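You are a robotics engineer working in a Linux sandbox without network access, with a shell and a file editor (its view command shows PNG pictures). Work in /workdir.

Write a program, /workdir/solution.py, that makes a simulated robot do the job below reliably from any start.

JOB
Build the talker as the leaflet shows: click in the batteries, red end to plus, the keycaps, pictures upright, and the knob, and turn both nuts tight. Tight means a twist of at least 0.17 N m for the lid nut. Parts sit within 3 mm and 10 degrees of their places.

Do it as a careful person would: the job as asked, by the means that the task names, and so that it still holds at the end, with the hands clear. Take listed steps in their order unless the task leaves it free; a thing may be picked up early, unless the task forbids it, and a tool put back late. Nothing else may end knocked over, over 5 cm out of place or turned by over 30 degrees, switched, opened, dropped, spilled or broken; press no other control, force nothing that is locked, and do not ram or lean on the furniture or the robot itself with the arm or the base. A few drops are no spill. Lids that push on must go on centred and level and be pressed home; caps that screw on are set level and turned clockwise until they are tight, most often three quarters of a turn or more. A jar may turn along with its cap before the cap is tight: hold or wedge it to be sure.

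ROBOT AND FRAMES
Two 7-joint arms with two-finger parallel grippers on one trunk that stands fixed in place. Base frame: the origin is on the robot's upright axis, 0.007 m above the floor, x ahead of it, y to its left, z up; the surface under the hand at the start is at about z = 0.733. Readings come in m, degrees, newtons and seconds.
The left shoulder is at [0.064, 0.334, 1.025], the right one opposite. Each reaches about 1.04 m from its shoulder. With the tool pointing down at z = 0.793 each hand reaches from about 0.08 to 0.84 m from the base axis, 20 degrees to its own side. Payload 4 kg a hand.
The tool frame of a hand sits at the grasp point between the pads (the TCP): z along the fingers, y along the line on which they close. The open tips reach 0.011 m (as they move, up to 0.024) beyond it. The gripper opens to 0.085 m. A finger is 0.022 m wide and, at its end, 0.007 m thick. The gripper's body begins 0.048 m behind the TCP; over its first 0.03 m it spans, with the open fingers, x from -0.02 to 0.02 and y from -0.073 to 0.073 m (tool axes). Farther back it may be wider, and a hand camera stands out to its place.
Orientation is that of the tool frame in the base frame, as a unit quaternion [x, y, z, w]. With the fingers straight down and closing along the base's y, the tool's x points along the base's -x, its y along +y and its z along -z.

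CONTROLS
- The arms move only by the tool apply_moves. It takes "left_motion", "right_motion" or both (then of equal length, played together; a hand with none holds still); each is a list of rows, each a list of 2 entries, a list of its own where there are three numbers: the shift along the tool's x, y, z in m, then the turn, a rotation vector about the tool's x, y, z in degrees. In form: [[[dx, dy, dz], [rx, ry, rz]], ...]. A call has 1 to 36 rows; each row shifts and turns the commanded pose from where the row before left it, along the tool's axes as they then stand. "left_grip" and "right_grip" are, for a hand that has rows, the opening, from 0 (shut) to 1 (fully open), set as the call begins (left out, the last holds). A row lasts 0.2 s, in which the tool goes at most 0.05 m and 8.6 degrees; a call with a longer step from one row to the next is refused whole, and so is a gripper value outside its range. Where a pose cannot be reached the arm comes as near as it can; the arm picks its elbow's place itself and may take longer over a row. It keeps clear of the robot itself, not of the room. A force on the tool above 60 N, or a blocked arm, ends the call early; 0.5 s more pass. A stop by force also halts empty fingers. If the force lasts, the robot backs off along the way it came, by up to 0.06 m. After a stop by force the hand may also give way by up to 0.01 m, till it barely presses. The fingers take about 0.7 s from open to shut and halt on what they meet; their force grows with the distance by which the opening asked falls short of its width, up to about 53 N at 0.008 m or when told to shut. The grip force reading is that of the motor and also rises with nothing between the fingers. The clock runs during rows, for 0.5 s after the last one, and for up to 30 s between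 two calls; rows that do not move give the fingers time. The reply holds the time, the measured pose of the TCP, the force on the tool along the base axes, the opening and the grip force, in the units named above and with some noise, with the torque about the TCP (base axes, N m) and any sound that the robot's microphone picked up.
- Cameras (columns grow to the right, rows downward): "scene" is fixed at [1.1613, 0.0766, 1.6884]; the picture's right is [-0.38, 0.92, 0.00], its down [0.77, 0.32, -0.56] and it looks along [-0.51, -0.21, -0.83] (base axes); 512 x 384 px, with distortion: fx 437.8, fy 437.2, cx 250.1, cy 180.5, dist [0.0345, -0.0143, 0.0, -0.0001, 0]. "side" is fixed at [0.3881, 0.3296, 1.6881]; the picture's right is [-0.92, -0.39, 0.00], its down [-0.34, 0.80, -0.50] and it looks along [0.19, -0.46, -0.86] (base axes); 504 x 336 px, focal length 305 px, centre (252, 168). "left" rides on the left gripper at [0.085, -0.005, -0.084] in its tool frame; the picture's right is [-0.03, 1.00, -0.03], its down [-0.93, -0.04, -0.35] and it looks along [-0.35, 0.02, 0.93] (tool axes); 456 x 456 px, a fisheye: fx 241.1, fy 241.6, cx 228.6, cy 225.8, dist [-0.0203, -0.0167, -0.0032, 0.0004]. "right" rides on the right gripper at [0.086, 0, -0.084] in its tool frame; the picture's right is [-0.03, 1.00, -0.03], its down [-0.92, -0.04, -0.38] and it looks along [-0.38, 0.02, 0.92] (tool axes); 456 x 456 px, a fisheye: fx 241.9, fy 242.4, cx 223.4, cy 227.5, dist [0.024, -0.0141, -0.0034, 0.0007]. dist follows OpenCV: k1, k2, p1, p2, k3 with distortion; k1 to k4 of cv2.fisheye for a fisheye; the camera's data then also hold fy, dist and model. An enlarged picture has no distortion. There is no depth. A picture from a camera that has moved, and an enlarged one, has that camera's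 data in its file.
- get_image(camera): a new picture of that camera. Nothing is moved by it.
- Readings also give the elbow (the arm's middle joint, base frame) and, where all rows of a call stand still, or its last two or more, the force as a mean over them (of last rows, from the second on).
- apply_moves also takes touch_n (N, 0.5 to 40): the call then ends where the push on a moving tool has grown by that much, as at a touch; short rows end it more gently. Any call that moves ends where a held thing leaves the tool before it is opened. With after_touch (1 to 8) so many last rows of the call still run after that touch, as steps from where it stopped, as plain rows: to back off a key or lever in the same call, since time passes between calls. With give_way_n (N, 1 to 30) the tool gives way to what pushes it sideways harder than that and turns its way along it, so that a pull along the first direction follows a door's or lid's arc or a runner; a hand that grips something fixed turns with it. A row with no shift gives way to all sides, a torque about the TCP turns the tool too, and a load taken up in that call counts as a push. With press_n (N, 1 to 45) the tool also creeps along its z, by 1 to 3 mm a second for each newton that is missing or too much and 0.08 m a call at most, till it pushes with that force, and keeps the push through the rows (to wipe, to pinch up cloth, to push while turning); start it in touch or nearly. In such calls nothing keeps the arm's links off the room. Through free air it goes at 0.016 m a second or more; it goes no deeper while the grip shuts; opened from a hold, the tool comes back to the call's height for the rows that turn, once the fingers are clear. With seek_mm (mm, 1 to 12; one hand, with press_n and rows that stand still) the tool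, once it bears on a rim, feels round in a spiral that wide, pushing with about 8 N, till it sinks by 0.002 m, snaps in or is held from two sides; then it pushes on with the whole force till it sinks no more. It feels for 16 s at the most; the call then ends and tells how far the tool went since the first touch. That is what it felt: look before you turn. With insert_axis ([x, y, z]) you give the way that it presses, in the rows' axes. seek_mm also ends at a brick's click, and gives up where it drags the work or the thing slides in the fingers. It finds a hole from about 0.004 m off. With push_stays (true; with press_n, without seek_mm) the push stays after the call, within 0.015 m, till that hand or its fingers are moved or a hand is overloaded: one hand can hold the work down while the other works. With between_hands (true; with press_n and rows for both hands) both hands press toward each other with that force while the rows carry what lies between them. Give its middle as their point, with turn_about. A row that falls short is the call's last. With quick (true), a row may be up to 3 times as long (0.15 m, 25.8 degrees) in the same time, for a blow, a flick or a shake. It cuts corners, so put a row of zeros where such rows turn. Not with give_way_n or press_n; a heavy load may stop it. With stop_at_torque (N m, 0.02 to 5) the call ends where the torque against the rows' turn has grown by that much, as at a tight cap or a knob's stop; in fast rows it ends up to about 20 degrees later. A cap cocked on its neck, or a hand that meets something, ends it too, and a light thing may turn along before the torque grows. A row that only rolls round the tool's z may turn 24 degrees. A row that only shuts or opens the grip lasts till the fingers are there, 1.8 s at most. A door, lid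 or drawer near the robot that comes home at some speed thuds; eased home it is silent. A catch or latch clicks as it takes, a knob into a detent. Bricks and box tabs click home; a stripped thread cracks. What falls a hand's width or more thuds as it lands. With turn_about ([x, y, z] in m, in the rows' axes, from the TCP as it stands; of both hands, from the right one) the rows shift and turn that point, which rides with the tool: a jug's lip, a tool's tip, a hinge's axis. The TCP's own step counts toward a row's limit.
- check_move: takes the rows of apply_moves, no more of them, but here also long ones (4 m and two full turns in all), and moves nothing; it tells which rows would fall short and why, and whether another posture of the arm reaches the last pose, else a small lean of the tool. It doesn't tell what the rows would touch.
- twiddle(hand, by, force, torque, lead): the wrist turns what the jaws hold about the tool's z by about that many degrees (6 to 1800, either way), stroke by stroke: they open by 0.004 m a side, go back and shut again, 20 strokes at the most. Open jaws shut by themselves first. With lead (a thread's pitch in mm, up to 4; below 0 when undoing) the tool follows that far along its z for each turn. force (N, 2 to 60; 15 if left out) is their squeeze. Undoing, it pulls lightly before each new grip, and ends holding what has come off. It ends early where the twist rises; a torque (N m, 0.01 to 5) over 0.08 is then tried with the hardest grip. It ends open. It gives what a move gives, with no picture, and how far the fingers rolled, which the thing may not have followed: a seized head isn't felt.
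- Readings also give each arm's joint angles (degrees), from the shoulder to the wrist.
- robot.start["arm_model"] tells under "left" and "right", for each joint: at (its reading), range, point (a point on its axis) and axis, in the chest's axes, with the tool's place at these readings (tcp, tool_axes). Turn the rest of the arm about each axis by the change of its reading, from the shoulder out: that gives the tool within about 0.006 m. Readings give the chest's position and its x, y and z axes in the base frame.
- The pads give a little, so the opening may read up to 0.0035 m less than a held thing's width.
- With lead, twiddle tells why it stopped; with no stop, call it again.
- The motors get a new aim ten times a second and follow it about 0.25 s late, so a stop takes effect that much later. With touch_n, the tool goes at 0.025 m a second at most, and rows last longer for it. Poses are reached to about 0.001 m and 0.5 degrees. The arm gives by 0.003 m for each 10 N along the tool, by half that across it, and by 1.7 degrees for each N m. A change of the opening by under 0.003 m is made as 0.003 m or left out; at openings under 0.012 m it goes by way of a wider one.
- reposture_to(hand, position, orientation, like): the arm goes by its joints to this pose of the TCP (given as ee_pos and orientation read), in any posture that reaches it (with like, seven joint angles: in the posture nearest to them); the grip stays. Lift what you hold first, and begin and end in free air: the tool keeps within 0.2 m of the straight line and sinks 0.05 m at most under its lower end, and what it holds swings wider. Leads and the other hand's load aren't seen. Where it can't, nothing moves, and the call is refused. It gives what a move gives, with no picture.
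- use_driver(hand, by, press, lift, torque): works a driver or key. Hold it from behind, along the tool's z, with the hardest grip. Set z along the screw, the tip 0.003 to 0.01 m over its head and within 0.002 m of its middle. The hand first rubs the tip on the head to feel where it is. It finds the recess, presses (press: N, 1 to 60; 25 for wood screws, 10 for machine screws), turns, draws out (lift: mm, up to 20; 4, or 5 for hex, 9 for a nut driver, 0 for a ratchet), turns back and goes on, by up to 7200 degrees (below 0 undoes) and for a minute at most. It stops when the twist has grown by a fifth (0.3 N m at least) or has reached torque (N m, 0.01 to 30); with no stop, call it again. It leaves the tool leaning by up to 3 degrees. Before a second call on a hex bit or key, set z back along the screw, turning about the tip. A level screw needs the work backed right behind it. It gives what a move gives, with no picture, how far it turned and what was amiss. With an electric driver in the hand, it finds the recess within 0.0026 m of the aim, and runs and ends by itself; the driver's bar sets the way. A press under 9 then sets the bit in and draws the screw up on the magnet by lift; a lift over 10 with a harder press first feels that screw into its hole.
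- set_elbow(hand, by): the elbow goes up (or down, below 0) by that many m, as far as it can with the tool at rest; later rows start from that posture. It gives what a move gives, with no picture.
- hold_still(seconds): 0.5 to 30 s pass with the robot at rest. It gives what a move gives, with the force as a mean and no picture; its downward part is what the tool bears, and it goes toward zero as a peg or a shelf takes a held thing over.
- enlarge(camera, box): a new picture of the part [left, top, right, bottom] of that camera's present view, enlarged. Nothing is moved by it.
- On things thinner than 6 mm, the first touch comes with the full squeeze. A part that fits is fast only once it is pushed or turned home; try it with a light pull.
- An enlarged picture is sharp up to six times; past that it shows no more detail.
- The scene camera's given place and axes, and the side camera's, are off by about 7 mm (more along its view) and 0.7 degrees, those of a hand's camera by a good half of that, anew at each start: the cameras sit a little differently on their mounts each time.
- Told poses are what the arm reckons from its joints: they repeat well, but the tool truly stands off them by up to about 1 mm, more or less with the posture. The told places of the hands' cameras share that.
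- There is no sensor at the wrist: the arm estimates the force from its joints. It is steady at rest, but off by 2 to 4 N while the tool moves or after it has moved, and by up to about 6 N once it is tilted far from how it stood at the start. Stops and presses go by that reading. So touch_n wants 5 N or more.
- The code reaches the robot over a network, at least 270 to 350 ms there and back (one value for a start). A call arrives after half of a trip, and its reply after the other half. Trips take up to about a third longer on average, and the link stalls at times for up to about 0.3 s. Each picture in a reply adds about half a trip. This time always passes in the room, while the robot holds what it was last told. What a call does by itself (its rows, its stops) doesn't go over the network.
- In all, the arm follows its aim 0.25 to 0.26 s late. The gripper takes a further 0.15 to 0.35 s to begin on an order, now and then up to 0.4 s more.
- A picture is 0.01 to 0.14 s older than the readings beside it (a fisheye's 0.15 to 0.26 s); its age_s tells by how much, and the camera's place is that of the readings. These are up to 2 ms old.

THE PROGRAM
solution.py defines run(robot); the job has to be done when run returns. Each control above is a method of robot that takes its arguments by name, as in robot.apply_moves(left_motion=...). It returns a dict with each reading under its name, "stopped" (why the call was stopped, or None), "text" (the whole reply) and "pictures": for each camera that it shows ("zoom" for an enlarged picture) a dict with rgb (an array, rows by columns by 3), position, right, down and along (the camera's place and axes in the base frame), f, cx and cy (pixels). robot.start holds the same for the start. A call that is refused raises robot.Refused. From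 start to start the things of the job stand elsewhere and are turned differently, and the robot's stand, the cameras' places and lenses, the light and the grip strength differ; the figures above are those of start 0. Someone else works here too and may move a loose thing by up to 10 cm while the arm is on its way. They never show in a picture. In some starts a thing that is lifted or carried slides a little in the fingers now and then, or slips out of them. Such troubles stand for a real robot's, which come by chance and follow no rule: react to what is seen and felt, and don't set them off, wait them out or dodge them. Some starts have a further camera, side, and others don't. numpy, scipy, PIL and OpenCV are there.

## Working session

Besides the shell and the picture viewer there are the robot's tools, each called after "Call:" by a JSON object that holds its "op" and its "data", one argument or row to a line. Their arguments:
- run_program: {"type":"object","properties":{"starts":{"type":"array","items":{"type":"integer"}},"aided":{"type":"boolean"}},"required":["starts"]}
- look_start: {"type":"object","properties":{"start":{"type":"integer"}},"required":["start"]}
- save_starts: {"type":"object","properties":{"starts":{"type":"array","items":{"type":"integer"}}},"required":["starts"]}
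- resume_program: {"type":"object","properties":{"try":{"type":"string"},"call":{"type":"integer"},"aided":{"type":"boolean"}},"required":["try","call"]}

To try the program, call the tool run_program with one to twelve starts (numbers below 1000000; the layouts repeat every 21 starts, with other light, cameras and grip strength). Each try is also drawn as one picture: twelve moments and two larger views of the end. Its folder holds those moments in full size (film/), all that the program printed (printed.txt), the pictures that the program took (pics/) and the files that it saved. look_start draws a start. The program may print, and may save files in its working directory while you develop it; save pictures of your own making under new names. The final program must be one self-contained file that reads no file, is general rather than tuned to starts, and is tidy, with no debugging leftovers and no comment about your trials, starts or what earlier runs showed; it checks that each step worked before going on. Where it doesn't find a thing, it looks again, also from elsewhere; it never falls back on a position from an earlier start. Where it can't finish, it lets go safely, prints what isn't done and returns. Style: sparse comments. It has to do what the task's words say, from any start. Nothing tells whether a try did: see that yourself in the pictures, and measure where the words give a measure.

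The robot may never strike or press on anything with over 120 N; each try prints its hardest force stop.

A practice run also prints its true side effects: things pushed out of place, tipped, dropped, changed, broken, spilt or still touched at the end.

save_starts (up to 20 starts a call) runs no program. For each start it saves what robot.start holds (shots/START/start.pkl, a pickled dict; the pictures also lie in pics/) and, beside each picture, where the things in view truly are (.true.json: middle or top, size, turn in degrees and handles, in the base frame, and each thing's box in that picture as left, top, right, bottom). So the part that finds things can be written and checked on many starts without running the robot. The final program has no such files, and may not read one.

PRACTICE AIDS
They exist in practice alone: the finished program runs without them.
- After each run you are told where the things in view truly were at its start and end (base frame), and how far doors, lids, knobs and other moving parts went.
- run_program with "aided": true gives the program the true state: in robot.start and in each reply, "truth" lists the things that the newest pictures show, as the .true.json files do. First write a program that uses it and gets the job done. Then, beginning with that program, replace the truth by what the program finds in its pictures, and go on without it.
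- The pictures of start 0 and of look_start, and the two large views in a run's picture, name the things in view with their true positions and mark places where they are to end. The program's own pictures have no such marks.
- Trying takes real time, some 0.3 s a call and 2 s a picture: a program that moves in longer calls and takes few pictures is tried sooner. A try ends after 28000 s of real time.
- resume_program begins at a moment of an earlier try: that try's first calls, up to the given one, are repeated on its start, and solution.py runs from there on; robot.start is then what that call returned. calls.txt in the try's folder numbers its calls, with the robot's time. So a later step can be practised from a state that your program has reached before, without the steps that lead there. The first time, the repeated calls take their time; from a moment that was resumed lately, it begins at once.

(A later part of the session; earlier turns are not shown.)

```bash
cd /workdir; cat src/10_geometry.py src/40_arm.py
```

```text
"""Builds the talker. Lengths are in mm, angles in degrees, poses are 4x4 matrices."""
import contextlib
import copy
import functools
import itertools
from collections import namedtuple

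import cv2
import numpy as np
from numpy.linalg import inv, norm
from scipy import ndimage
from scipy.spatial import ConvexHull, KDTree
from scipy.spatial.transform import Rotation


class Trouble(Exception):
    """A step did not work."""


# ---------------------------------------------------------------- geometry

UP = np.array([0.0, 0.0, 1.0])
FLIP = np.diag([1.0, -1.0, -1.0, 1.0])


def frame(place=(0, 0, 0), axes=None):
    pose = np.eye(4)
    pose[:3, 3] = place
    if axes is not None:
        pose[:3, :3] = axes
    return pose


def flat(x=0.0, y=0.0, z=0.0, yaw=0.0):
    c, s = np.cos(np.radians(yaw)), np.sin(np.radians(yaw))
    return np.array([[c, -s, 0, x], [s, c, 0, y], [0, 0, 1, z], [0, 0, 0, 1]])


def turned(x=0.0, y=0.0, z=0.0):
    return frame(axes=cv2.Rodrigues(np.radians([x, y, z]))[0])


def nudge(six):
    return frame(six[:3]) @ turned(*six[3:])


def six_of(pose):
    return np.r_[pose[:3, 3], Rotation.from_matrix(pose[:3, :3]).as_rotvec(degrees=True)]


def moved(pose, points):
    return np.asarray(points, float) @ pose[:3, :3].T + pose[:3, 3]


def raised(pose, height):
    return flat(z=height) @ pose


def wrap(angle, period=360):
    return (angle + period / 2) % period - period / 2


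def bearing(vector):
    return np.degrees(np.arctan2(vector[1], vector[0]))


def yaw_of(pose):
    return bearing(pose[:3, 0])


def tilt_of(pose):
    return np.degrees(np.arccos(np.clip(pose[2, 2], -1, 1)))


def levelled(pose, height):
    return flat(*pose[:2, 3], height, yaw_of(pose))


def apart(a, b):
    return norm(a[:2, 3] - b[:2, 3])


def unit(vectors):
    return vectors / (norm(vectors, axis=-1, keepdims=True) + 1e-12)


def block(x, y, width, depth, bottom, top):
    return np.array([[x - width / 2, y - depth / 2, bottom], [x + width / 2, y + depth / 2, top]])


def corners(box):
    return np.array(list(itertools.product(*box.T)))


def bounds_of(boxes):
    return np.array([np.min(boxes, (0, 1)), np.max(boxes, (0, 1))])


def grown(boxes, margin):
    return [box + np.outer((-1, 1), np.broadcast_to(margin, 3)) for box in boxes]


def lattice(low, high, gap):
    ticks = [np.linspace(a, b, int(np.ceil((b - a) / gap)) + 1) for a, b in zip(low, high)]
    return np.stack(np.meshgrid(*ticks), -1).reshape(-1, len(ticks))


def crossing(points, ray, box):
    """Where rays from the points enter and leave a box, in lengths of the ray."""
    a, b = (box[:, None] - points) / (ray + 1e-9)
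    return np.minimum(a, b).max(1), np.maximum(a, b).min(1)


def hidden(points, eye, boxes):
    """Tells for each point whether a box lies between it and the eye."""
    out = np.zeros(len(points), bool)
    for box in boxes:
        enter, leave = crossing(points, eye - points, box)
        out |= np.maximum(enter, 0.003) < np.minimum(leave, 1)
    return out


def overlap(pose, boxes, tops):
    """By how much boxes at that pose would have to rise to clear the tops of things."""
    local, depth = moved(inv(pose), tops), -np.inf
    enter, leave = crossing(local, -pose[2, :3], bounds_of(boxes))
    local = local[enter < leave]
    for box in boxes:
        enter, leave = crossing(local, -pose[2, :3], box)
        depth = leave[enter < leave].max(initial=depth)
    return depth


class Area:
    """The convex outline of points as seen from above, with a margin round it."""

    def __init__(self, points, margin=0.0):
        ring = [margin * flat(yaw=angle)[:2, 0] for angle in range(0, 360, 20)]
        self.sides = ConvexHull((points[:, None, :2] + ring).reshape(-1, 2)).equations

    def depth(self, points):
        return -(points[..., :2] @ self.sides[:, :2].T + self.sides[:, 2]).max(-1)
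# ---------------------------------------------------------------- the arms

UPPER_ARM, FOREARM, HAND = 420.8, 314.4, 309.5
OPEN = 85.0
STILL = [[0, 0, 0], [0, 0, 0]]
MOST_TWIST = 0.5  # N m; well above the twist asked for, as the reading is rough


def tool(place, spin, tilt=0.0):
    """Fingers down and camera toward spin, then the fingers tilted toward the camera's side."""
    return flat(*place, spin) @ FLIP @ turned(y=tilt)


def spin_and_lean(pose):
    lean = unit(np.cross(pose[:3, 2], UP)) * (180 - tilt_of(pose))
    spin = yaw_of(turned(*-lean) @ pose)
    return spin, moved(flat(yaw=-spin), lean)


def tip_depth(width):
    return np.sqrt(57.5 ** 2 - (width / 2 - 5.5) ** 2) - 33


def finger_boxes(width):
    half, tip = width / 2, tip_depth(width)
    boxes = [block(0, 0, 40, width + 62, -80, tip - 52)]
    for side in (-1, 1):
        boxes += [block(0, side * (half + 3.5), 22, 7, tip - 7, tip),
                  block(0, side * (half + 7), 22, 14, tip - 39, tip - 7),
                  block(0, side * (half + 16), 30, 32, tip - 52, tip - 37)]
    return boxes


def hand_boxes(width):
    return [*finger_boxes(width), block(0, 0, 76, 90, -135, -78), block(72, 0, 86, 70, -140, -62),
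            block(-50, 0, 30, 60, -135, -85), block(32, 0, 166, 100, -330, -135)]


def wrist_of(poses):
    return poses[..., :3, 3] - HAND * poses[..., :3, 2]


def rows_of(poses):
    changes = np.array([six_of(inv(a) @ b) for a, b in zip(poses, poses[1:])])
    return (changes.reshape(-1, 2, 3) / [[1000], [1]]).tolist()


def fisheye_spots(picture, camera, points):
    local = moved(inv(camera), points)
    off = np.hypot(local[..., 0], local[..., 1]) + 1e-9
    angle = np.arctan2(off, local[..., 2])
    bent = angle * np.polyval([*picture['dist'][::-1], 1], angle ** 2)
    return (local[..., :2] * (bent / off)[..., None] * (picture['f'], picture['fy'])
            + (picture['cx'], picture['cy']))


class Arm:
    def __init__(self, robot, side):
        self.robot, self.side = robot, side
        self.sign = 1 if side == 'right' else -1
        self.shoulder = 1000 * np.array(robot.start['chest position']) + (60, -330 * self.sign, 0)
        self.read(robot.start)
        self.aim = self.pose
        self.lens = robot.get_image(camera=side)['pictures'][side]
        self.mount = inv(self.pose) @ camera_pose(self.lens)
        self.mount_error = np.eye(4)
        self.parked = tool((340, -270 * self.sign, 960), 0)
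        self.load = self.held = None
        self.clicked, self.snags = False, []

    def read(self, reply):
        def reading(name):
            return np.array(reply[f'{self.side}_{name}'])

        self.pose = frame(1000 * reading('ee_pos'), Rotation.from_quat(reading('orientation')).as_matrix())
        self.width, self.squeeze = 1000 * float(reading('width')), float(reading('finger_force'))
        self.joints = reading('joint angles')
        return reply

    def heading(self, point):
        return bearing(point[:2] - self.shoulder[:2])

    def drawn_in(self, pose, distance):
        return flat(*distance * unit(self.shoulder[:2] - wrist_of(pose)[:2])) @ pose

    def posture(self, poses):
        """The joint angles in radians, as the right arm counts them, with the elbow straight up."""
        x, y, z = (wrist_of(poses) - self.shoulder).T
        cosine = (x * x + y * y + z * z - UPPER_ARM ** 2 - FOREARM ** 2) / (2 * UPPER_ARM * FOREARM)
        swing, elbow = np.arctan2(y, x), np.arccos(np.clip(cosine, -1, 1))
        lift = (np.arctan2(np.hypot(x, y), z)
                - np.arctan2(FOREARM * np.sin(elbow), UPPER_ARM + FOREARM * np.cos(elbow)))
        hand = Rotation.from_euler('zy', -np.array([swing, lift + elbow]).T).as_matrix() @ poses[..., :3, :3]
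        return np.array([swing, lift, 0 * x, elbow, -np.arctan2(hand[..., 1, 2], hand[..., 0, 2]),
                         np.arccos(hand[..., 2, 2]), np.arctan2(hand[..., 2, 1], hand[..., 2, 0])])

    def strain(self, poses, airspace, other):
        """How ill tool poses suit the arm: infinite out of reach; high where a joint leaves the airspace,
        near the other arm, where it was held up before, and where the wrist is about to flip over."""
        swing, lift, _, elbow, twist, bend, roll = self.posture(poses)
        wrist = wrist_of(poses)
        span = norm(wrist - self.shoulder, axis=-1)
        swing = swing - FOREARM * np.sin(elbow) * np.sin(roll / 3) / span
        joint = self.shoulder[:2] + (UPPER_ARM * np.sin(lift) * np.array([np.cos(swing), np.sin(swing)])).T
        outside = -np.minimum(airspace.depth(joint), airspace.depth(wrist))
        slack = np.degrees(np.arccos(poses[..., 2, 2].clip(-1)) - lift - elbow)
        twist, bend, roll = np.degrees(np.abs([twist, bend, roll]))
        gaps = norm(np.array([poses[:, :2, 3], wrist[:, :2]]) - other.parked[:2, 3], axis=2)
        excess = np.array([2 * (roll - 130), 3 * (span - 695), 5 * (outside - 30), 8 * (12 - slack),
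                           3 * (240 - gaps[0]), 4 * (210 - gaps[1]),
                           *(2 * (70 - norm(wrist - snag, axis=1)) for snag in self.snags)])
        reached = (330 < span) & (span < 722) & (twist < 75) & (12 < bend) & (bend < 112) & (roll < 160)
        return np.where(reached, roll / 8 + excess.clip(0).sum(0), np.inf)

    def joints_for(self, pose):
        return np.degrees(self.posture(pose)) * np.resize((self.sign, 1), 7)

    def is_twisted(self):
        """Tells whether the wrist has flipped over or the elbow has sunk to one side."""
        sunk = (self.joints[2] + self.joints[6] / 3) * np.sin(np.radians(self.joints[1]))
        return abs(self.joints[4] - self.joints_for(self.pose)[4]) > 90 or abs(sunk) > 30

    def reposture(self, pose):
        self.read(self.robot.reposture_to(
            hand=self.side, position=list(pose[:3, 3] / 1000), like=list(self.joints_for(pose)),
            orientation=list(Rotation.from_matrix(pose[:3, :3]).as_quat())))
        self.aim = self.pose

    def steps(self, start, end, speed):
        """Poses on the way: the wrist swings about the shoulder and rolls without passing its stop."""
        def values(pose):
            spin, lean = spin_and_lean(pose)
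            way = (wrist_of(pose) - self.shoulder)[:2]
            return [bearing(way), norm(way), bearing(way) + wrap(spin - bearing(way)), pose[2, 3], *lean]

        def pose_of(heading, radius, spin, height, *lean):
            wrist = self.shoulder + radius * flat(yaw=heading)[:3, 0]
            pose = flat(*wrist, spin) @ turned(*lean) @ FLIP @ flat(z=HAND)
            return raised(pose, height - pose[2, 3])

        way = abs(np.subtract(values(end), values(start)))
        for count in itertools.count(int(max(5 * norm(end[:3, 3] - start[:3, 3]) / speed, way[2] / 8.4)) + 2):
            poses = [pose_of(*step) for step in np.linspace(values(start), values(end), count)]
            if (norm(rows_of(poses), axis=2) < (0.049, 8.5)).all():
                return poses[1:]

    def play(self, rows, width=None, **options):
        options[f'{self.side}_motion'] = rows
        if width is not None:
            options[f'{self.side}_grip'] = float(np.clip(width / OPEN, 0, 1))
        reply = self.read(self.robot.apply_moves(**options))
        self.clicked |= any(word in str(reply.get('heard')) for word in ('snap', 'click'))
        lag = six_of(inv(self.aim) @ self.pose)
        lost = reply['stopped'] or 'press_n' in options or norm(lag[:3]) > 3 or norm(lag[3:]) > 2
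        self.aim = self.pose if lost else self.aim @ nudge(0.25 * lag)
        if self.load:
            part = self.load.part
            part.pose = self.pose @ self.held
            if self.width < 5 or 'left the tool' in str(reply['stopped']):
                raise Trouble(f'the {part.name} slipped out of the fingers')
        return reply

    def move(self, *targets, speed=240, rest=1, **options):
        poses = [self.aim]
        for target in targets:
            poses += self.steps(poses[-1], target, speed)
        poses += [poses[-1]] * rest
        for first in range(0, len(poses) - 1, 36):
            part = poses[first:first + 37]
            self.aim = part[-1]
            reply = self.play(rows_of(part), **options)
            if reply['stopped']:
                break
        return reply

    def go(self, *targets, **options):
        """A move through free air, which has to arrive."""
        stopped = self.move(*targets, **options)['stopped']
        if stopped or norm(self.pose[:3, 3] - targets[-1][:3, 3]) > 15:
            self.snags.append(wrist_of(targets[-1]))
            raise Trouble(f'the {self.side} hand did not arrive: {stopped}')

    def lower(self, *targets):
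        """Goes down gently; tells how far above the last target the hand came to rest."""
        self.move(*targets, touch_n=8, rest=0)
        return self.pose[2, 3] - targets[-1][2, 3]

    def downward(self):
        """The arm yields outward as it pushes down, so a push is aimed a little inward."""
        return unit(-4 * UP - flat(yaw=self.heading(self.pose[:3, 3]))[:3, 0])

    def press(self, force):
        self.move(frame(62 * self.downward()) @ self.aim, touch_n=force, rest=0)

    def bear_down(self, **options):
        self.play([STILL] * 6, press_n=10, insert_axis=list(-self.pose[2, :3]), **options)

    def grip(self, width):
        return self.play([STILL], width)

    def twiddle(self, angle, torque):
        """One stroke on a nut, which ends with open fingers; tells whether the twist rose to the torque."""
        reply = self.read(self.robot.twiddle(hand=self.side, by=angle, lead=1.0, torque=torque,
                                             force=15 if angle > 10 else 60))
        self.aim = self.pose
        return bool(reply['stopped'])

    def wrench(self, step, count):
        """A stroke with a push that holds the work still; tells whether the nut stopped it.
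        Slick pads get a nut further in brisk steps, with the fingertips on the lid."""
        height, push, guard = (-3, 15, {}) if step > 5 else (2.5, 22, {'stop_at_torque': MOST_TWIST})
        self.rise(height)
        self.grip(0)
        if self.width < 18:
            raise Trouble('the fingers missed the nut')
        before = self.pose
        self.play([STILL] * 7, press_n=push, insert_axis=list(self.downward() @ self.pose[:3, :3]))
        stopped = self.play([[[0, 0, 0], [0, 0, step]]] * count, **guard)['stopped']
        slid = self.pose[2, 3] < before[2, 3] - 2
        self.release(4)
        return stopped and not slid

    def rise(self, height=45):
        self.move(raised(self.aim, height), speed=120)

    def release(self, gap):
        """Opens each finger by the gap, and further for as long as something wider is caught between them."""
        self.load = None
        for width in itertools.count(self.width + 2 * gap, 5):
            self.grip(width)
            if self.squeeze < 2 or self.width < width - 1:
                return

    def let_go(self, gap):
        self.release(gap)
        self.rise()

    def screens(self):
        return [(self.pose, finger_boxes(self.width))]

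    def look(self, point, radius):
        """An enlarged picture of a ball in space."""
        camera = self.pose @ self.mount @ self.mount_error
        ray = unit(point - camera[:3, 3])
        side = unit(np.cross(ray, camera[:3, 1]))
        rim = point + radius * np.array([side, -side, np.cross(ray, side), np.cross(side, ray)])
        spots = fisheye_spots(self.lens, camera, rim)
        size = self.lens['rgb'].shape[0]
        half = int(np.clip(np.ptp(spots, axis=0).max() / 2, size / 12, size / 3))
        left, top = np.clip(spots.mean(0), half + 20, size - half - 20).astype(int) - half
        picture = self.enlarge((left, top, left + 2 * half, top + 2 * half))
        return View(picture, self.mount_error, self.screens())

    def find(self, part, guess, slack, depth=0):
        view = self.look(part.shape.middle(guess), part.shape.radius + 16)
        if self.load and self.load.part is not part:
            view.screens.append((self.pose @ self.held, grown(self.load.part.shape.solids, 1)))
        share, pose = view.locate(part.shape, guess, 10, 10, slack)
        if depth:
            share, pose = max([(share, pose), *view.sweep(part.shape, pose, depth, slack)],
                              key=lambda fit: fit[0] - norm((fit[1] - guess)[:3, 3] * (0.04, 0.04, 0.02)))
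        if share < CONFIRMED:
            raise Trouble(f'the {part.name} is not where it was expected')
        part.colour = view.colour_of(part.shape, pose)
        return pose

    def find_load(self):
        self.held = inv(self.pose) @ self.find(self.load.part, self.pose @ self.held, LOOSE, depth=8)

    def enlarge(self, box):
        box = np.clip(box, 0, self.lens['rgb'].shape[0]).astype(int).tolist()
        return self.robot.enlarge(camera=self.side, box=box)['pictures']['zoom']

    def scan(self):
        """One wide, sharp picture, pasted together from enlarged ones at one exposure."""
        tile, focal, centre = 380, 760.0, np.array([760.0, 400 - 960 * self.mount[0, 2]])
        whole = self.robot.get_image(camera=self.side)['pictures'][self.side]
        rgb = np.zeros((3 * tile, 4 * tile, 3), np.uint8)
        for top, left in itertools.product(range(0, 3 * tile, tile), range(0, 4 * tile, tile)):
            rows, columns = np.mgrid[top:top + tile, left:left + tile]
            slopes = (np.dstack([columns, rows]) + 0.5 - centre) / focal
            spots = fisheye_spots(whole, np.eye(4), np.dstack([slopes, np.ones_like(rows)]))
            part = self.enlarge([*spots.min((0, 1)) - 2, *spots.max((0, 1)) + 3])
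            sharp = sampled(part['rgb'], slopes * part['f'] + (part['cx'], part['cy']) - 0.5)
            gain = np.median((sampled(whole['rgb'], spots - 0.5) + 1) / (sharp + 1), (0, 1))
            rgb[rows, columns] = np.clip(sharp * gain, 0, 255)
        return View(dict(whole, rgb=rgb, f=focal, cx=centre[0], cy=centre[1]),
                    self.mount_error, self.screens())

    def viewpoint(self, point, distance, spin, tilt):
        """The tool pose whose camera looks at the point from that distance."""
        pose = tool((0, 0, 0), spin, tilt)
        return frame(point - moved(pose @ self.mount, (0, 0, distance))) @ pose
```

```bash
cd /workdir; cat src/20_shapes.py; cat build.py dev/dbg.py dev/wrap.py dev/skip.py dev/drop.py dev/resume.py dev/mkresume.py
```

```text
# ---------------------------------------------------------------- shapes of the parts
# An edge sample is a place, a tangent and a shade: +1 where the side to the
# tangent's left is the brighter one, -1 where it is the darker, 0 where unknown.

def line(a, b, z, gap, shade=0):
    a, b = np.array([*a, z], float), np.array([*b, z], float)
    count = max(1, int(norm(b - a) / gap))
    share = (np.arange(count)[:, None] + 0.8) / (count + 0.6)
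    return np.c_[a + share * (b - a), np.tile([*unit(b - a), shade], (count, 1))]


def polygon(points, z, gap, shade=0):
    sides = zip(points, np.roll(points, -1, 0))
    return np.vstack([line(a, b, z, gap, shade) for a, b in sides])


def oblong(x, y, width, depth, z, gap, shade=0, corner=0.0):
    points = np.array([(-1, -1), (1, -1), (1, 1), (-1, 1)]) * (width / 2, depth / 2) + (x, y)
    sides = [(a, b, corner * unit(b - a)) for a, b in zip(points, np.roll(points, -1, 0))]
    return np.vstack([line(a + cut, b - cut, z, gap, shade) for a, b, cut in sides])


def octagon(width, depth, cut, z, gap):
    x, y = width / 2, depth / 2
    half = np.array([(x - cut, -y), (x, cut - y), (x, y - cut), (x - cut, y)])
    return polygon([*half, *-half], z, gap)


def circle(x, y, size, z, count, shade=0, flutes=0, swell=0.0):
    angle = (np.arange(count) + 0.5) * 2 * np.pi / count
    out = np.c_[np.cos(angle), np.sin(angle), 0 * angle]
    radius = (size / 2 + swell * np.cos(flutes * angle))[:, None]
    slope = (-swell * flutes * np.sin(flutes * angle))[:, None]
    tangent = unit(radius * np.cross(UP, out) + slope * out)
    return np.c_[radius * out + (x, y, z), tangent, np.full(count, shade)]


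def placed(pose, edges):
    return np.c_[moved(pose, edges[:, :3]), edges[:, 3:6] @ pose[:3, :3].T, edges[:, 6]]


def drum(x, y, size, bottom, top):
    return [block(x, y, size * a, size * b, bottom, top)
            for a, b in ((0.92, 0.38), (0.71, 0.71), (0.38, 0.92))]


def walls(width, depth, thickness, top):
    return [wall for side in (-1, 1) for wall in (
        block(side * (width - thickness) / 2, 0, thickness, depth, 0, top),
        block(0, side * (depth - thickness) / 2, width, thickness, 0, top))]


class Shape:
    """Edges to look for; marks are those that tell the part and its turn at a glance."""

    doubt = 0.0  # how much more readily than usual it fits other things

    def __init__(self, size, face, marks, edges, solids, period=360):
        self.size, self.face, self.solids, self.period = size, face, solids, period
        self.round, self.big = period < 90, size[0] > 100
        self.radius = size[0] / 2 if self.round else np.hypot(*size) / 2
        self.footprint = corners(block(0, 0, *size, 0, 0))[::2]
        self.marks, self.edges = np.vstack(marks), np.vstack([*marks, *edges])
        self.tops = np.vstack([lattice((*low[:2], high[2]), high, 6) for low, high in solids])
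        self.bounds = bounds_of(solids)
        self.rest = -self.bounds[0, 2]
        self.stride = 4.0 if self.big else self.radius / 16 + 0.1
        self.turns = [0] if self.round else np.arange(0, period, 4 if self.big else 9)

    def middle(self, pose):
        return moved(pose, self.face * UP)

    def laid_flat(self, pose):
        return flat(*self.middle(pose) - self.face * UP, yaw_of(pose))

    def seen_from(self, eye, coarse=False):
        edges = self.marks if coarse else self.edges
        return edges[~hidden(edges[:, :3], eye, self.solids)]

    def joined(self, other, pose):
        """This shape with another one built into it."""
        some = slice(None, 0 if other.round else None, 1 if other.big else 5)
        return Shape(self.size, pose[2, 3] + other.face if other.big else self.face,
                     [self.marks, placed(pose, other.marks[some])],
                     [self.edges[len(self.marks):], placed(pose, other.edges[len(other.marks):][some])],
                     self.solids + [box + pose[:3, 3] for box in other.solids])


class Cell(Shape):
    """A battery along x, red end ahead; its outline depends on the point of view."""

    def __init__(self):
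        super().__init__((50.5, 14.2), 0.0, [np.zeros((0, 7))], [],
                         [block(0, 0, 49.7, 14.2, -3, 3), block(0, 0, 49.7, 7, -7.1, 7.1)])

    def seen_from(self, eye, coarse=False):
        middle = np.arctan2(eye[2], eye[1])
        half = np.arccos(self.rest / max(np.hypot(eye[1], eye[2]), 8))
        rows = []
        for angle in (middle - half, middle + half):
            y, z = 6.73 * np.cos(angle), 6.73 * np.sin(angle)
            rows += [(x, y, z, 1, 0, 0, 0) for x in np.arange(-23, 23, 2.0)]
        arcs = [(10.35, 7.1, 0.75, 1), (23.0, 7.1, 0.75, 0)]
        arcs.append((-24.85, 6.45, 1.8, 0) if eye[0] < -45 else (-24.5, 7.1, 0.75, 0))
        if eye[0] > 45:
            arcs.append((24.85, 2.6, 1.9, 0))
        for x, radius, span, shade in arcs:
            for angle in middle + np.linspace(-span, span, 18) * half:
                c, s = np.cos(angle), np.sin(angle)
                rows.append((x, radius * c, radius * s, 0, -s, c, shade))
        return np.array(rows)


class Toppled(Shape):
    """A part that has tipped over about y, with the point pivot of its axis over the origin. On its way
    back up it next rests at the angle goal. Barrels are its round sections: size, bottom and top."""

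    def __init__(self, angle, pivot, edges, boxes=(), barrels=(), goal=10, doubt=0.06):
        self.boxes, self.barrels, self.goal, self.doubt = boxes, barrels, goal, doubt
        period = 360 if angle < 180 else 0 if barrels else 90
        self.rims = np.vstack([*edges, *(circle(0, 0, size, z, 48) for size, *ends in barrels for z in ends)])
        turn = turned(y=angle) @ flat(z=-pivot)
        self.turn = raised(turn, -placed(turn, self.rims)[:, 2].min())
        edges = placed(self.turn, self.rims)
        box = bounds_of([edges[:, :3]])
        super().__init__(2 * abs(box).max(0)[:2], box[1, 2] / 2, [edges], [], [box], period)

    def seen_from(self, eye, coarse=False):
        eye, edges = moved(inv(self.turn), eye), [self.rims]
        for (size, bottom, top), side in itertools.product(self.barrels, (-1, 1)):
            angle = bearing(eye) + side * np.degrees(np.arccos(min(size / 2 / norm(eye[:2]), 1)))
            outline = [(size / 2, 0, z, 0, 0, 1, 0) for z in np.arange(bottom + 1, top - 0.5)]
            edges.append(placed(flat(yaw=angle), np.array(outline)))
        edges = np.vstack(edges)
        out = hidden(edges[:, :3], eye, self.boxes)
        x, y, z = (edges[:, :3] + np.arange(0.5, 40)[:, None, None] * unit(eye - edges[:, :3])).T
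        for size, bottom, top in self.barrels:
            out |= ((np.hypot(x, y) < size / 2) & (bottom < z) & (z < top)).any(1)
        return placed(self.turn, edges[~out])


# Each key: its switch on the board, the shade of its picture, the picture's outline.
KEYS = {
    'more': ((-54, 25), -1, [(0, 13.2), (-9.1, 3.6), (-3.15, 3.6), (-3.15, -4.85), (3.15, -4.85),
                             (3.15, 3.6), (9.1, 3.6)]),
    'drink': ((0, 25), 1, [(7.2, 13.5), (1.8, 13.2), (-0.1, 8.5), (-6.8, 8.5), (-4.4, -5.25),
                           (4.4, -5.25), (6.8, 8.5), (1.4, 8.5), (2.9, 11.9), (7.2, 12.2)]),
    'eat': ((54, 25), -1, [(8.7, 12.2), (7.4, 13.4), (-0.9, 5.2), (-0.2, 4.8), (-10.05, 4.8),
                           (-9.4, 1.1), (-7.2, -2.05), (-3.9, -4.15), (0, -4.9), (3.9, -4.15),
                           (7.2, -2.05), (9.4, 1.1), (10.05, 4.8), (1.3, 4.8)]),
    'yes': ((-54, -25), 1, [(10.6, 10.05), (7.8, 12.4), (-2.45, -0.05), (-7.3, 4.9), (-9.9, 2.35),
                            (-3.6, -4.1), (-1.0, -4.1)]),
    'no': ((0, -25), 1, [(-5.95, 12.45), (-8.45, 9.9), (-2.55, 4), (-8.45, -1.9), (-5.95, -4.45),
                         (0, 1.4), (5.95, -4.45), (8.45, -1.9), (2.55, 4), (8.45, 9.9),
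                         (5.95, 12.45), (0, 6.6)]),
    'help': ((54, -25), -1, [(-2.85, 13.55), (-1.35, 0.8), (1.35, 0.8), (2.85, 13.55)]),
}
SWITCHES = [key[0] for key in KEYS.values()]
PAD_HUES = [(0, 1, -1), (-1, 0, 1), (1, -1, 0), (-1, 1, 0), (1, 0, -1), (0, -1, 1)]  # red, green, blue
BOARD_Y = -30.0
WINDOWS = [(x, y + BOARD_Y) for x, y in SWITCHES]
SLOTS, HOLDER_WIDTH = [(-26.7, 58.0), (29.2, 58.0)], 21.6
STUDS = [(-94.0, -12.0), (94.0, -12.0)]
RING, SHAFT = (-78.8, 58.0), (80.0, 58.0)
CAP_EDGES = [oblong(0, 0, 36.1, 36.1, 14.25, 3, corner=3.5), oblong(0, 0, 33.1, 33.1, 15.9, 2.5, corner=2.5),
             oblong(0, 0, 41.1, 41.1, 1.45, 2.5, corner=2.5)]
CAP_SOLIDS = [block(0, 0, size, size, 0, top) for size, top in ((40.8, 1.3), (35.8, 14.2), (33, 15.8))]


def keycap_shape(name):
    _, shade, picture = KEYS[name]
    marks = [polygon(1.007 * np.array(picture), 16, 0.7, shade), CAP_EDGES[0]]
    if name == 'help':
        marks.append(circle(0, -3.25, 4.8, 16, 20, shade))
    return Shape((41, 41), 16, marks, CAP_EDGES[1:], CAP_SOLIDS)


def case_shape():
    arm, bar = 3.85, 1.25
    plus = np.array([(arm, -bar), (arm, bar), (bar, bar), (bar, arm), (-bar, arm), (-bar, bar),
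                     (-arm, bar), (-arm, -bar), (-bar, -bar), (-bar, -arm), (bar, -arm), (bar, -bar)])
    marks = [octagon(215.8, 179.8, 7.05, 13, 5), oblong(0, 0, 208.5, 172.5, 13, 6, corner=8),
             oblong(0, 0, 208.5, 172.5, 6.25, 6, corner=8),
             circle(*RING, 28.9, 12.6, 20), oblong(*SHAFT, 17.6, 17.6, 21.8, 2, corner=1),
             oblong(1.1, 58, 111.2, HOLDER_WIDTH, 10.35, 4, -1, corner=1)]
    edges = [circle(x, y, 9.3, 11.6, 10) for x in (-72, 72) for y in (12, -72)]
    for x, y in SLOTS:
        edges += [oblong(x - 18.65, y, 7.7, 2.5, 10.35, 1.2, 1),
                  polygon(plus + (x + 18.65, y), 10.35, 2)]
    edges.append(circle(*SHAFT, 3.5, 43, 10))
    solids = [block(0, 0, 208, 172, 0, 6.1), *walls(215.6, 179.6, 3.4, 12.8), *drum(*RING, 28.6, 0, 12.4),
              block(*SHAFT, 17.6, 17.6, 0, 21.6), block(*SHAFT, 6, 6, 0, 42.8),
              block(1.1, 58, 111, 21.4, 0, 10.2), block(-27, -30, 5, 5, 0, 19), block(27, 8, 5, 5, 0, 19)]
    for stud in STUDS:
        edges += [circle(*stud, 11.9, 27.5, 16), circle(*stud, 4.05, 40.2, 10)]
        solids += [block(*stud, 11, 11, 0, 27.3), block(*stud, 6, 6, 0, 40)]
    solids += [block(x, 58, width, 20, 0, 21) for x, width in ((-54, 3), (1.2, 5), (56.5, 3))]
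    return Shape((216, 180), 13, marks, edges, solids)


def board_shape():
    marks = [oblong(0, 0, 160, 100, 2, 8, corner=4), oblong(27, 0, 14, 14, 2.6, 1.5),
             circle(-27, 0, 6, 2, 14), circle(27, 38, 6, 2, 14)]
    edges, solids = [], [block(0, 0, 160, 100, 0, 1.8)]
    for x, y in SWITCHES:
        marks += [oblong(x, y, 28.1, 28.1, 2, 4, corner=4), oblong(x, y, 6.2, 6.2, 18.2, 3, 1)]
        edges.append(oblong(x, y, 15.6, 15.6, 11.8, 4, corner=1))
        solids += [block(x, y, 15.6, 15.6, 0, 11.8), block(x, y, 6.2, 6.2, 0, 18.2)]
    return Shape((160, 100), 2, marks, edges, solids)


def lid_shape():
    grille = [(i, j) for i in range(-3, 4) for j in range(-3, 4) if i * i + j * j in (0, 8, 9)]
    marks = [oblong(0, 0, 215.4, 179.5, 19.6, 8, corner=9), circle(*SHAFT, 8.3, 19.6, 16, -1),
             oblong(0, 28, 76, 14, 36.4, 3, corner=4)]
    marks += [oblong(x, y, 38.3, 38.3, 19.6, 5, corner=1) for x, y in WINDOWS]
    edges = [circle(x, y, 6.7, 19.6, 12) for x, y in STUDS]
    edges += [circle(-79 + 5.4 * i, 58 + 5.4 * j, 2.8, 19.6, 4, -1) for i, j in grille]
    bars = [(0, 52, 215, 75.4), (0, -82, 215, 15.4), (0, -30, 147, 11.5), (-27, -30, 15.5, 89),
            (27, -30, 15.5, 89), (-90.4, -30, 34.3, 89), (90.4, -30, 34.3, 89)]
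    solids = [block(*bar, 15, 19.4) for bar in bars]
    solids += [*walls(215.2, 179.3, 3, 19.4), block(0, 28, 75.6, 13.6, 19, 36.6)]
    return Shape((216, 180), 19.6, marks, edges, solids)


CASE, BOARD, LID, CELL = case_shape(), board_shape(), lid_shape(), Cell()
KEYCAPS = {name: keycap_shape(name) for name in KEYS}
SPEAKER = Shape((38, 38), 21, [circle(0, 0, 33.85, 21, 60, -1), circle(0, 0, 38, 20.3, 30)], [],
                drum(0, 0, 38, 0, 20.2), period=0)
NUT = Shape((24, 24), 12, [circle(0, 0, 22.85, 11.9, 72, 0, 18, 0.35), circle(0, 0, 6.6, 12, 28)], [],
            drum(0, 0, 24, 0, 11.7), period=20)
KNOB = Shape((26, 26), 17, [circle(0, 0, 23.7, 17, 72, 0, 12, 0.45),
                            circle(0, 0, 25.0, 16.3, 72, 0, 12, 0.45)], [],
             drum(0, 0, 26, 0, 16.2), period=30)
import glob,sys,os
src=os.environ.get('SRC','/workdir/src')
fs=sorted(glob.glob(src+'/*.py'))+['/workdir/dev/'+f for f in sys.argv[1:]]
s='\n\n'.join(open(f).read().rstrip()+'\n' for f in fs)
compile(s,'solution.py','exec')
open('/workdir/solution.py','w').write(s);print(len(s.splitlines()),'lines')
# ---- dev only
import pickle,time,re,builtins
np.set_printoptions(suppress=True,precision=2,linewidth=200)
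def ps(T): return f"[{T[0,3]:.2f} {T[1,3]:.2f} {T[2,3]:.2f} yaw {yaw_of(T):.2f} tilt {min(tilt_of(T),180-tilt_of(T)):.2f}]"
def log(*a):
    with open('log.txt','a') as f: builtins.print(*a,file=f)
def shape_name(sh):
    if isinstance(sh,Toppled): return f'T{tilt_of(sh.turn):.0f}_{len(sh.barrels)}'
    for k,v in {**globals(),**KEYCAPS}.items():
        if v is sh: return k
    return 'other'
_T0=time.time();_N=[0];_Z=[0];_CALL=[0]
def overlay(v,shape,T,txt):
    im=v.rgb.copy()
    e=shape.seen_from(moved(inv(T),v.eye));P=moved(T,e[:,:3]);P=P[v.shows(P)]
    for u in v.project(P): cv2.circle(im,(int(u[0]*16),int(u[1]*16)),12,(255,0,255),-1,cv2.LINE_AA,4)
    cv2.putText(im,txt,(4,16),0,.5,(255,255,0),1)
    return im
_locate=View.locate
def locate(self,shape,guess,reach,swing,slack=LYING):
    q,T=_locate(self,shape,guess,reach,swing,slack)
    if _QUIET[0] or self.size[0]>1000: return q,T
    _LG[0]=guess;_N[0]+=1;n=shape_name(shape)
    log(f'   fit{_N[0]} {n} q={q:.2f}',ps(T),'d',six_of(inv(guess)@T))
    cv2.imwrite(f'fit{_N[0]:03d}_{n}.jpg',overlay(self,shape,T,f'{_N[0]} {n} {q:.2f}')[...,::-1],[1,92])
    with open('fits.pkl','ab') as f: pickle.dump(dict(n=_N[0],shape=n,call=self.call,fix=inv(self.told)@self.pose,screens=self.screens,guess=guess,reach=reach,swing=swing,slack=slack,q=q,T=T),f)
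    return q,T
View.locate=locate
_QUIET=[0];_hunt=View.hunt
def hunt(self,shape,*a):
    _QUIET[0]=1;q,T=_hunt(self,shape,*a);_QUIET[0]=0
    log(f'   hunt {shape_name(shape)} q={q:.2f}',ps(T));return q,T
View.hunt=hunt
_sweep=View.sweep
def sweep(self,shape,*a):
    was=_QUIET[0];_QUIET[0]=1;fits=_sweep(self,shape,*a);_QUIET[0]=was
    q,T=best_of(fits) if shape is CASE else max(fits,key=lambda fit: fit[0] - norm((fit[1] - _LG[0])[:3, 3] * (0.04, 0.04, 0.02)))
    if was: return fits
    log(f'   gauge q={q:.2f}',ps(T),'d',six_of(inv(_LG[0])@T))
    if self.size[0]<1000: cv2.imwrite(f'fit{_N[0]:03d}_g.jpg',overlay(self,shape,T,f'{_N[0]} g {q:.2f}')[...,::-1],[1,92])
    return fits
_LG=[np.eye(4)]
View.sweep=sweep
_ff=fits_of_fallen
def fits_of_fallen(views,shape,guess,taken):
    t=time.time();_QUIET[0]=1;F=_ff(views,shape,guess,taken);q,T=max(F+[(0,guess)],key=lambda f:f[0]-tilt_of(f[1])/400);_QUIET[0]=0
    _N[0]+=1;n=shape_name(shape)
    key={'CELL':'battery','NUT':'nut','KNOB':'knob','SPEAKER':'speaker','LID':'talker lid','BOARD':'board'}.get(n,n+' keycap')
    if n[0]=='T': key=_KEY[0]
    _KEY[0]=key
    tr=[(np.round(np.array(t['centre'])*1e3),t['yaw'],t.get('tilt')) for k,v in TRUTH.items() if key in k and 'rest' not in k for t in v]
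    tr=sorted(tr,key=lambda t:norm(t[0][:2]-guess[:2,3]))[:1]
    log(f'   rum{_N[0]} {n} v{len(views)} q={q:.2f}',ps(T),'guess',guess[:3,3].round(),'truth',*(tr[0] if tr else ()),f'{time.time()-t:.0f}s')
    cv2.imwrite(f'rum{_N[0]:03d}_{n}.jpg',np.hstack([overlay(v,shape,T,f'{_N[0]} {n} {q:.2f}') for v in views])[...,::-1],[1,92])
    with open('rums.pkl','ab') as f: pickle.dump(dict(n=_N[0],shape=n,views=[dict(call=v.call,fix=inv(v.told)@v.pose,screens=v.screens) for v in views],guess=guess,taken=taken,q=q,T=T,truth=tr),f)
    return F
_KEY=['']
_vinit=View.__init__
def vinit(self,picture,*a,**k):
    _vinit(self,picture,*a,**k);self.call=picture.get('call')
View.__init__=vinit
TRUTH={};MAXT=6000
class Spy:
    def __init__(s,robot):
        s._r=robot;s.start=robot.start;s.Refused=robot.Refused;s.note(robot.start)
    def note(s,o):
        if o.get('truth'):
            for n in {t['name'] for t in o['truth']}: TRUTH[n]=[t for t in o['truth'] if t['name']==n]
    def __getattr__(s,name):
        def f(**k):
            _CALL[0]+=1
            if time.time()-_T0>MAXT: raise RuntimeError('dev time abort')
            o=getattr(s._r,name)(**k);s.note(o)
            if name=='enlarge': o['pictures']['zoom']['call']=_Z[0];_Z[0]+=1
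            h=k.get('hand') or ('left' if 'left_motion' in k else 'right')
            if h+'_ee_pos' in o:
                T=frame(np.array(o[h+'_ee_pos'])*1e3,Rotation.from_quat(o[h+'_orientation']).as_matrix())
                opt={a:(len(b) if 'motion' in a else b if isinstance(b,bool) else np.round(b,3).tolist()) for a,b in k.items() if a not in('hand','like','position','orientation')}
                ex={a:b for a,b in o.items() if not a.startswith(('left_','right_','chest','left joints','right joints')) and a not in('text','time_s','truth','pictures') and b}
                log(_CALL[0],o['time_s'],f'({time.time()-_T0:.0f})',name[:5],h[0],*[f'{a.split("_")[-1] if a.startswith(h) else a}={b}' for a,b in opt.items()],ps(T),'F',o[h+'_ft_force'],'M',o[h+'_wrist_torque'],'w',round(o[h+'_width']*1e3,1),o[h+'_finger_force'],'j3,7',o[h+'_joint angles'][2],o[h+'_joint angles'][6],*np.round(o[h+'_elbow'][:2],3),ex or '',[l for l in o['text'].split('\n') if ':' not in l and l.strip()] or '')
            return o
        return f
def true_pose(t,z): return flat(t['centre'][0]*1e3,t['centre'][1]*1e3,z,t['yaw'])

_scan=Arm.scan;_S=[0]
def scan(self):
    v=_scan(self);_S[0]+=1
    cv2.imwrite(f'scan{_S[0]}.png',v.rgb[...,::-1])
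    pickle.dump(dict(side=self.side,told=v.told,fix=self.mount_error,f=v.focal,c=v.centre+.5,screens=v.screens),open(f'scan{_S[0]}.pkl','wb'))
    log('scan',_S[0],f'({time.time()-_T0:.0f})')
    return v
Arm.scan=scan
# ---- dev only: run with logging
import builtins,traceback
def print(*a):
    builtins.print(*a);log('PRINT',*a)
    _TR.append(a)
    if len(_TR)>=MAXTR: raise RuntimeError('dev abort')
_TR=[];MAXTR=6
for _n in ('take','set_down','slide_case','seat','click_in','straddle','examine','tighten','inspect','clear_hands','survey','calibrate','tip','shift'):
    if hasattr(Builder,_n):
        def _w(f,n=_n):
            def g(self,*a,**k):
                log('##',n,*[x.name if isinstance(x,Part) else x.side if isinstance(x,Arm) else f'spin{x.spin} tilt{x.tilt} w{x.width}' if isinstance(x,Grasp) else '' for x in a],f'call {_CALL[0]}')
                return f(self,*a,**k)
            return g
        setattr(Builder,_n,_w(getattr(Builder,_n)))
_advance=Builder.advance
def _adv(self,part):
    st={k:v for k,v in self.__dict__.items() if k!='arms'}
    def pk(p): return dict(pose=p.pose,seat=p.seat,name=p.name)
    st=dict(height=self.height,clutter=self.clutter,ground=self.ground.sides,airspace=self.airspace.sides,first_yaw=self.first_yaw,
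            case=self.case.pose,loose=[pk(p) for p in self.loose],fitted=list(_FITTED),mounts=[a.mount_error for a in self.arms])
    pickle.dump(st,open(f'state_{_CALL[0]:04d}.pkl','wb'))
    log(f'#### advance {part.name} call {_CALL[0]}')
    return _advance(self,part)
Builder.advance=_adv
_FITTED=[];_joined=Shape.joined
def _j(self,other,pose):
    _FITTED.append(pose);return _joined(self,other,pose)
Shape.joined=_j
_run=run
def run(robot):
    try: _run(Spy(robot))
    except Exception: builtins.print(traceback.format_exc()[-600:] if len(_TR)<MAXTR else "dev abort")
# ---- dev only: no nut run-down
def _tg(self,arm,part,grasp):
    arm.load=None;arm.twiddle(STROKE,SNUG)
    with contextlib.suppress(Trouble): self.sight(arm,self.case)
    arm.rise()
Builder.tighten=_tg
_insp=Builder.inspect
Builder.inspect=lambda self,arm,part:self.count_in(part,part.seat) if part.shape is NUT else _insp(self,arm,part)
# ---- dev only: lets parts fall now and then
MAXTR=18;_go=Arm.go;_RNG=[];PDROP=0.2
def _g(self,*targets,**k):
    if not _RNG: _RNG.append(np.random.default_rng(int(abs(self.mount[0,3])*1e4+abs(self.mount[1,3])*1e6)))
    if self.load and len(targets)>3 and _RNG[0].random()<PDROP:
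        n=int(_RNG[0].integers(1,len(targets)+1))
        _go(self,*targets[:n],**k)
        load,self.load=self.load,None
        self.move(*(targets[n:n+4] or targets[-1:]),width=self.width+8)
        self.grip(0);load.part.pose=self.pose@self.held;self.load=load
        raise Trouble(f'INJECTED drop of {load.part.name} at {n}/{len(targets)}')
    return _go(self,*targets,**k)
Arm.go=_g

import base64
MAXTR=9
def _cal(self):
    st=pickle.load(open('/workdir/runs/051_start1/state_0171.pkl','rb'))
    self.height,self.clutter,self.first_yaw,self.case.pose=st['height'],st['clutter'],st['first_yaw'],st['case']
    for k in('ground','airspace'):
        a=Area.__new__(Area);a.sides=st[k];setattr(self,k,a)
    for a,m in zip(self.arms,st['mounts']): a.mount_error=m
    while len(self.loose)>len(st['loose']): self.count_in(self.loose[0],self.loose[0].seat)
    for p,q in zip(self.loose,st['loose']): p.pose,p.seat=q['pose'],q['seat']
    a=[641.0, 41.0, 125.3, 167.4, 134.4]
    if a:
        p=self.handled=self.loose[0];p.pose=flat(a[0],a[1],self.height);p.colour=np.float32(a[2:])
        f=Builder.fit_next
        flag=[]
        def once(self):
            if flag: return f(self)
            flag.append(1);raise Trouble('resumed after a drop')
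        Builder.fit_next=once
    self.persist(self.fit_next,self.recover)
Builder.build=_cal
# usage: mkresume.py RUNDIR STATECALL [x y r g b]  -> dev/resume.py
import sys
a=[float(x) for x in sys.argv[3:]]
open('/workdir/dev/resume.py','w').write(f'''
import base64
MAXTR=9
def _cal(self):
    st=pickle.load(open('/workdir/runs/{sys.argv[1]}/state_{int(sys.argv[2]):04d}.pkl','rb'))
    self.height,self.clutter,self.first_yaw,self.case.pose=st['height'],st['clutter'],st['first_yaw'],st['case']
    for k in('ground','airspace'):
        a=Area.__new__(Area);a.sides=st[k];setattr(self,k,a)
    for a,m in zip(self.arms,st['mounts']): a.mount_error=m
    while len(self.loose)>len(st['loose']): self.count_in(self.loose[0],self.loose[0].seat)
    for p,q in zip(self.loose,st['loose']): p.pose,p.seat=q['pose'],q['seat']
    a={a}
    if a:
        p=self.handled=self.loose[0];p.pose=flat(a[0],a[1],self.height);p.colour=np.float32(a[2:])
        f=Builder.fit_next
        flag=[]
        def once(self):
            if flag: return f(self)
            flag.append(1);raise Trouble('resumed after a drop')
        Builder.fit_next=once
    self.persist(self.fit_next,self.recover)
Builder.build=_cal
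''')
```

```bash
cd /workdir; d=runs/099_start149; cat $d/printed.txt; sed -n 100,150p $d/calls.txt | cut -c1-200; ls $d | head; ls $d/pics | wc -l
```

```text
Trying again: the battery slipped out of the fingers
Trying again: the battery slipped out of the fingers
Trying again: the fingers met something above the battery
Trying again: the fingers met something above the battery
Trying again: the fingers missed the battery
Trying again: the fingers missed the battery
Trying again: the fingers missed the battery
Trying again: the fingers missed the battery
Trying again: something lies where the battery was to be set down
Trying again: the battery slipped out of the fingers
Giving up: ten tries did not do it. Not fitted: battery, battery, speaker, board, more keycap, drink keycap, eat keycap, yes keycap, no keycap, help keycap, lid, nut, nut, knob.
100 215.9 s apply_moves
101 217.3 s apply_moves
102 217.7 s enlarge
103 220.2 s apply_moves
104 220.5 s enlarge
105 223.4 s apply_moves
106 225.2 s apply_moves
107 226.3 s apply_moves
108 229.3 s apply_moves
109 230.4 s apply_moves
110 231.8 s apply_moves
111 233.2 s apply_moves
112 236.6 s apply_moves
113 236.9 s enlarge
114 241.6 s apply_moves
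115 241.9 s enlarge
116 249.5 s apply_moves
117 249.8 s enlarge
118 269.9 s apply_moves
119 270.2 s get_image
120 270.7 s enlarge
121 271.2 s enlarge
122 271.8 s enlarge
123 272.3 s enlarge
124 272.8 s enlarge
125 273.4 s enlarge
126 273.9 s enlarge
127 274.4 s enlarge
128 274.9 s enlarge
129 275.5 s enlarge
130 276.0 s enlarge
131 276.5 s enlarge
132 279.6 s apply_moves
133 282.9 s apply_moves
134 283.2 s get_image
135 283.7 s enlarge
136 284.3 s enlarge
137 284.8 s enlarge
138 285.3 s enlarge
139 285.8 s enlarge
140 286.4 s enlarge
141 286.9 s enlarge
142 287.4 s enlarge
143 287.9 s enlarge
144 288.5 s enlarge
145 289.0 s enlarge
146 289.5 s enlarge
147 294.9 s apply_moves
148 299.2 s apply_moves
149 302.3 s apply_moves
150 308.1 s apply_moves
calls.txt
film
film.png
pics
printed.txt
solution.py
614
```

```bash
cd /workdir; sed -n 200,331p src/30_vision.py; cat dev/seq.py
```

```text
    def cross_check(self, views, shape, lead, heights):
        """Moves a lead along the line of sight to where the other views see it too, and fits it to all."""
        middle, others = shape.middle(lead), [view for view in views if view is not self]
        ray = self.eye - middle

        def support(pose):
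            matches = [view.match(shape, pose, 2.5) for view in others]
            return sum(len(found) / (len(visible) + 20) for found, _, _, visible in matches)

        pose = max((frame(ray * (z - middle[2]) / ray[2]) @ lead for z in heights), key=support)
        for _ in range(3):
            share, pose = refine([self, *others], shape, pose, ASKEW)
        return share, pose


def refine(views, shape, guess, slack):
    """Gives the share of the visible edges that fit, and the fitted pose."""
    pivot = flat(z=shape.face)
    change = np.zeros(6)

    def pose_of(six):
        return guess @ pivot @ nudge(six) @ inv(pivot)

    def misfit(six):
        pose = pose_of(six)
        return np.concatenate([((view.project(moved(pose, edges[:, :3])) - targets) * across).sum(1)
                               for view, (edges, targets, across, _) in zip(views, matches)])

    for reach in (4, 2.5, 2):
        matches = [view.match(shape, pose_of(change), reach) for view in views]
        found, _, _, visible = map(np.vstack, zip(*matches))
        if len(found) < 30 * len(views):
            return 0.0, guess
        change = robust_fit(misfit, change, slack, reach / 3)
    fitting = np.exp(-0.5 * misfit(change) ** 2)
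    share, telling = fitting.sum() / len(visible), np.count_nonzero(visible[:, 6])
    if telling and not shape.big:
        share = min(share, fitting[found[:, 6] != 0].sum() / telling + 0.15)
    return share * views[0].has_colours(shape, pose_of(change)), pose_of(change)


def fits_of_fallen(views, shape, guess, taken):
    """Fits to all views of a shape that lies near the guess, or higher, and may lean."""
    fits, heights = [], shape.middle(guess)[2] + np.arange(0, 56, 3)
    for view in views[:2]:
        for lead in view.rummage(shape, guess, taken):
            starts = [lead, shape.laid_flat(lead), shape.laid_flat(lead) @ flat(yaw=180)]
            fits += [view.cross_check(views, shape, start, heights)
                     for start in starts[:2 if shape.round or shape.big else 3]]
    return fits


def fits_by_colour(views, shape, guess, taken, colour):
    """Fits to the spot near the guess where all views show that colour, with a bonus for covering it."""
    scouts = [view.tinted(colour) for view in views]

    def likeness(points):
        patches = [scout.flatten(points, scout.image[..., 3] / 100) for scout in scouts]
        return np.array([np.where(clear, patch, 0.3) for patch, clear in patches])

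    space = guess[:3, 3] + np.mgrid[-140:141:2, -140:141:2, -4:80:2].T
    votes = np.array([likeness(layer).prod(0) * (gap_to(taken, layer) > 15) for layer in space])
    blobs = ndimage.gaussian_filter(votes, 2.5) - ndimage.gaussian_filter(votes, (2.5, 12, 12))
    spot = space.reshape(-1, 3)[blobs.argmax()]
    halves = np.array_split(shape.turns, 1 if shape.round else 2)
    for (view, scout), tilt, turns in itertools.product(zip(views, scouts), tilts_of(18), halves):
        lead = scout.search(shape, frame(spot) @ tilt @ flat(z=-shape.face), 10, turns, shape.stride)[0][1]
        lead = scout.locate(shape, lead, 2 * shape.stride, 8, ASKEW)[1]
        share, pose = view.cross_check(views, shape, lead, spot[2] + np.arange(-21, 16, 3))
        body = 0.8 * shape.edges[:, :3] + 0.2 * shape.bounds.mean(0)
        yield share + 0.25 * (likeness(moved(pose, [body])).mean() - 0.4), pose


def gap_to(taken, points):
    return norm((points[..., None, :] - taken) * (1, 1, 0.6), axis=-1).min(-1, initial=np.inf)


def tilts_of(slope):
    return [turned(a * slope, b * slope) for a in range(-2, 3) for b in range(-2, 3) if abs(a) + abs(b) < 3]


def best_of(fits):
    return max(fits, key=lambda fit: fit[0])


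def blurrer(image):
    return functools.cache(lambda ratio: cv2.GaussianBlur(image, (0, 0), ratio / 2))


def sampled(image, spots):
    return cv2.remap(np.asarray(image, np.float32), spots.astype(np.float32), None, cv2.INTER_CUBIC,
                     borderMode=cv2.BORDER_REPLICATE).clip(0)


def camera_pose(picture):
    axes = np.array([picture['right'], picture['down'], picture['along']]).T
    return frame(np.array(picture['position']) * 1000, Rotation.from_matrix(axes).as_matrix())


def robust_fit(misfit, start, slack, scale):
    """Gauss-Newton steps that discount outliers; slack is each unknown's expected size."""
    values, prior = np.array(start, float), 1 / np.square(np.array(slack, float))
    for _ in range(4):
        error = misfit(values)
        slopes = np.array([(misfit(values + 1e-3 * axis) - error) * 1e3
                           for axis in np.eye(len(values))])
        weighted = slopes / (1 + (error / scale) ** 2) ** 2
        values -= np.linalg.solve(weighted @ slopes.T + np.diag(prior),
                                  weighted @ error + prior * values)
    return values


def fit_mount(sightings, shape):
    """From fits of one still shape in several views: the camera's mount error and the pose."""
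    matches = [(view, *view.match(shape, pose, 2)[:3]) for view, pose in sightings]
    first = sightings[0][1]
    guess = flat(*first[:3, 3], yaw_of(first))

    def misfit(values):
        errors = []
        for (view, edges, targets, across), sag in zip(matches, values[12:].reshape(-1, 3)):
            view.pose = frame(sag) @ view.told @ nudge(values[:6])
            spots = view.project(moved(guess @ nudge(values[6:12]), edges[:, :3]))
            errors.append(((spots - targets) * across).sum(1))
        return np.concatenate(errors)

    slack = [4, 4, 9, 0.5, 0.5, 0.5, 20, 20, 20, 0.05, 0.05, 5] + [0.25] * 3 * len(matches)
    values = np.zeros(len(slack))
    for scale in (100, 3, 0.7):
        values = robust_fit(misfit, values, slack, scale)
    return nudge(values[:6]), guess @ nudge(values[6:12]), abs(values[12:]).max()
# usage: seq.py RUN first count -> close pictures of a run, without the scans
import glob,json,sys,numpy as np,cv2
F=sorted([f for f in glob.glob(f'/workdir/runs/{sys.argv[1]}/pics/*.png') if '/000_' not in f],key=lambda s:int(s.split('/')[-1].split('_')[0]))
K=[];skip=0
for i,f in enumerate(F[2:]):
    if 'zoom' not in f: skip=12
    elif skip: skip-=1
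    else: K.append(f)
K=K[10:];print(len(K));a,n=map(int,sys.argv[2:4]);T=[];S=260
for f in K[a:a+n]:
    t=cv2.resize(cv2.imread(f),(S,S));cv2.putText(t,f.split('/')[-1][:3],(4,16),0,.5,(0,255,255),1);T.append(t)
T+=[0*T[0]]*(-len(T)%6)
cv2.imwrite('/tmp/m.png',np.vstack([np.hstack(T[i:i+6]) for i in range(0,len(T),6)]))
```

```bash
cd /workdir; python3 dev/seq.py 099_start149 6 24
```

```text
31
```

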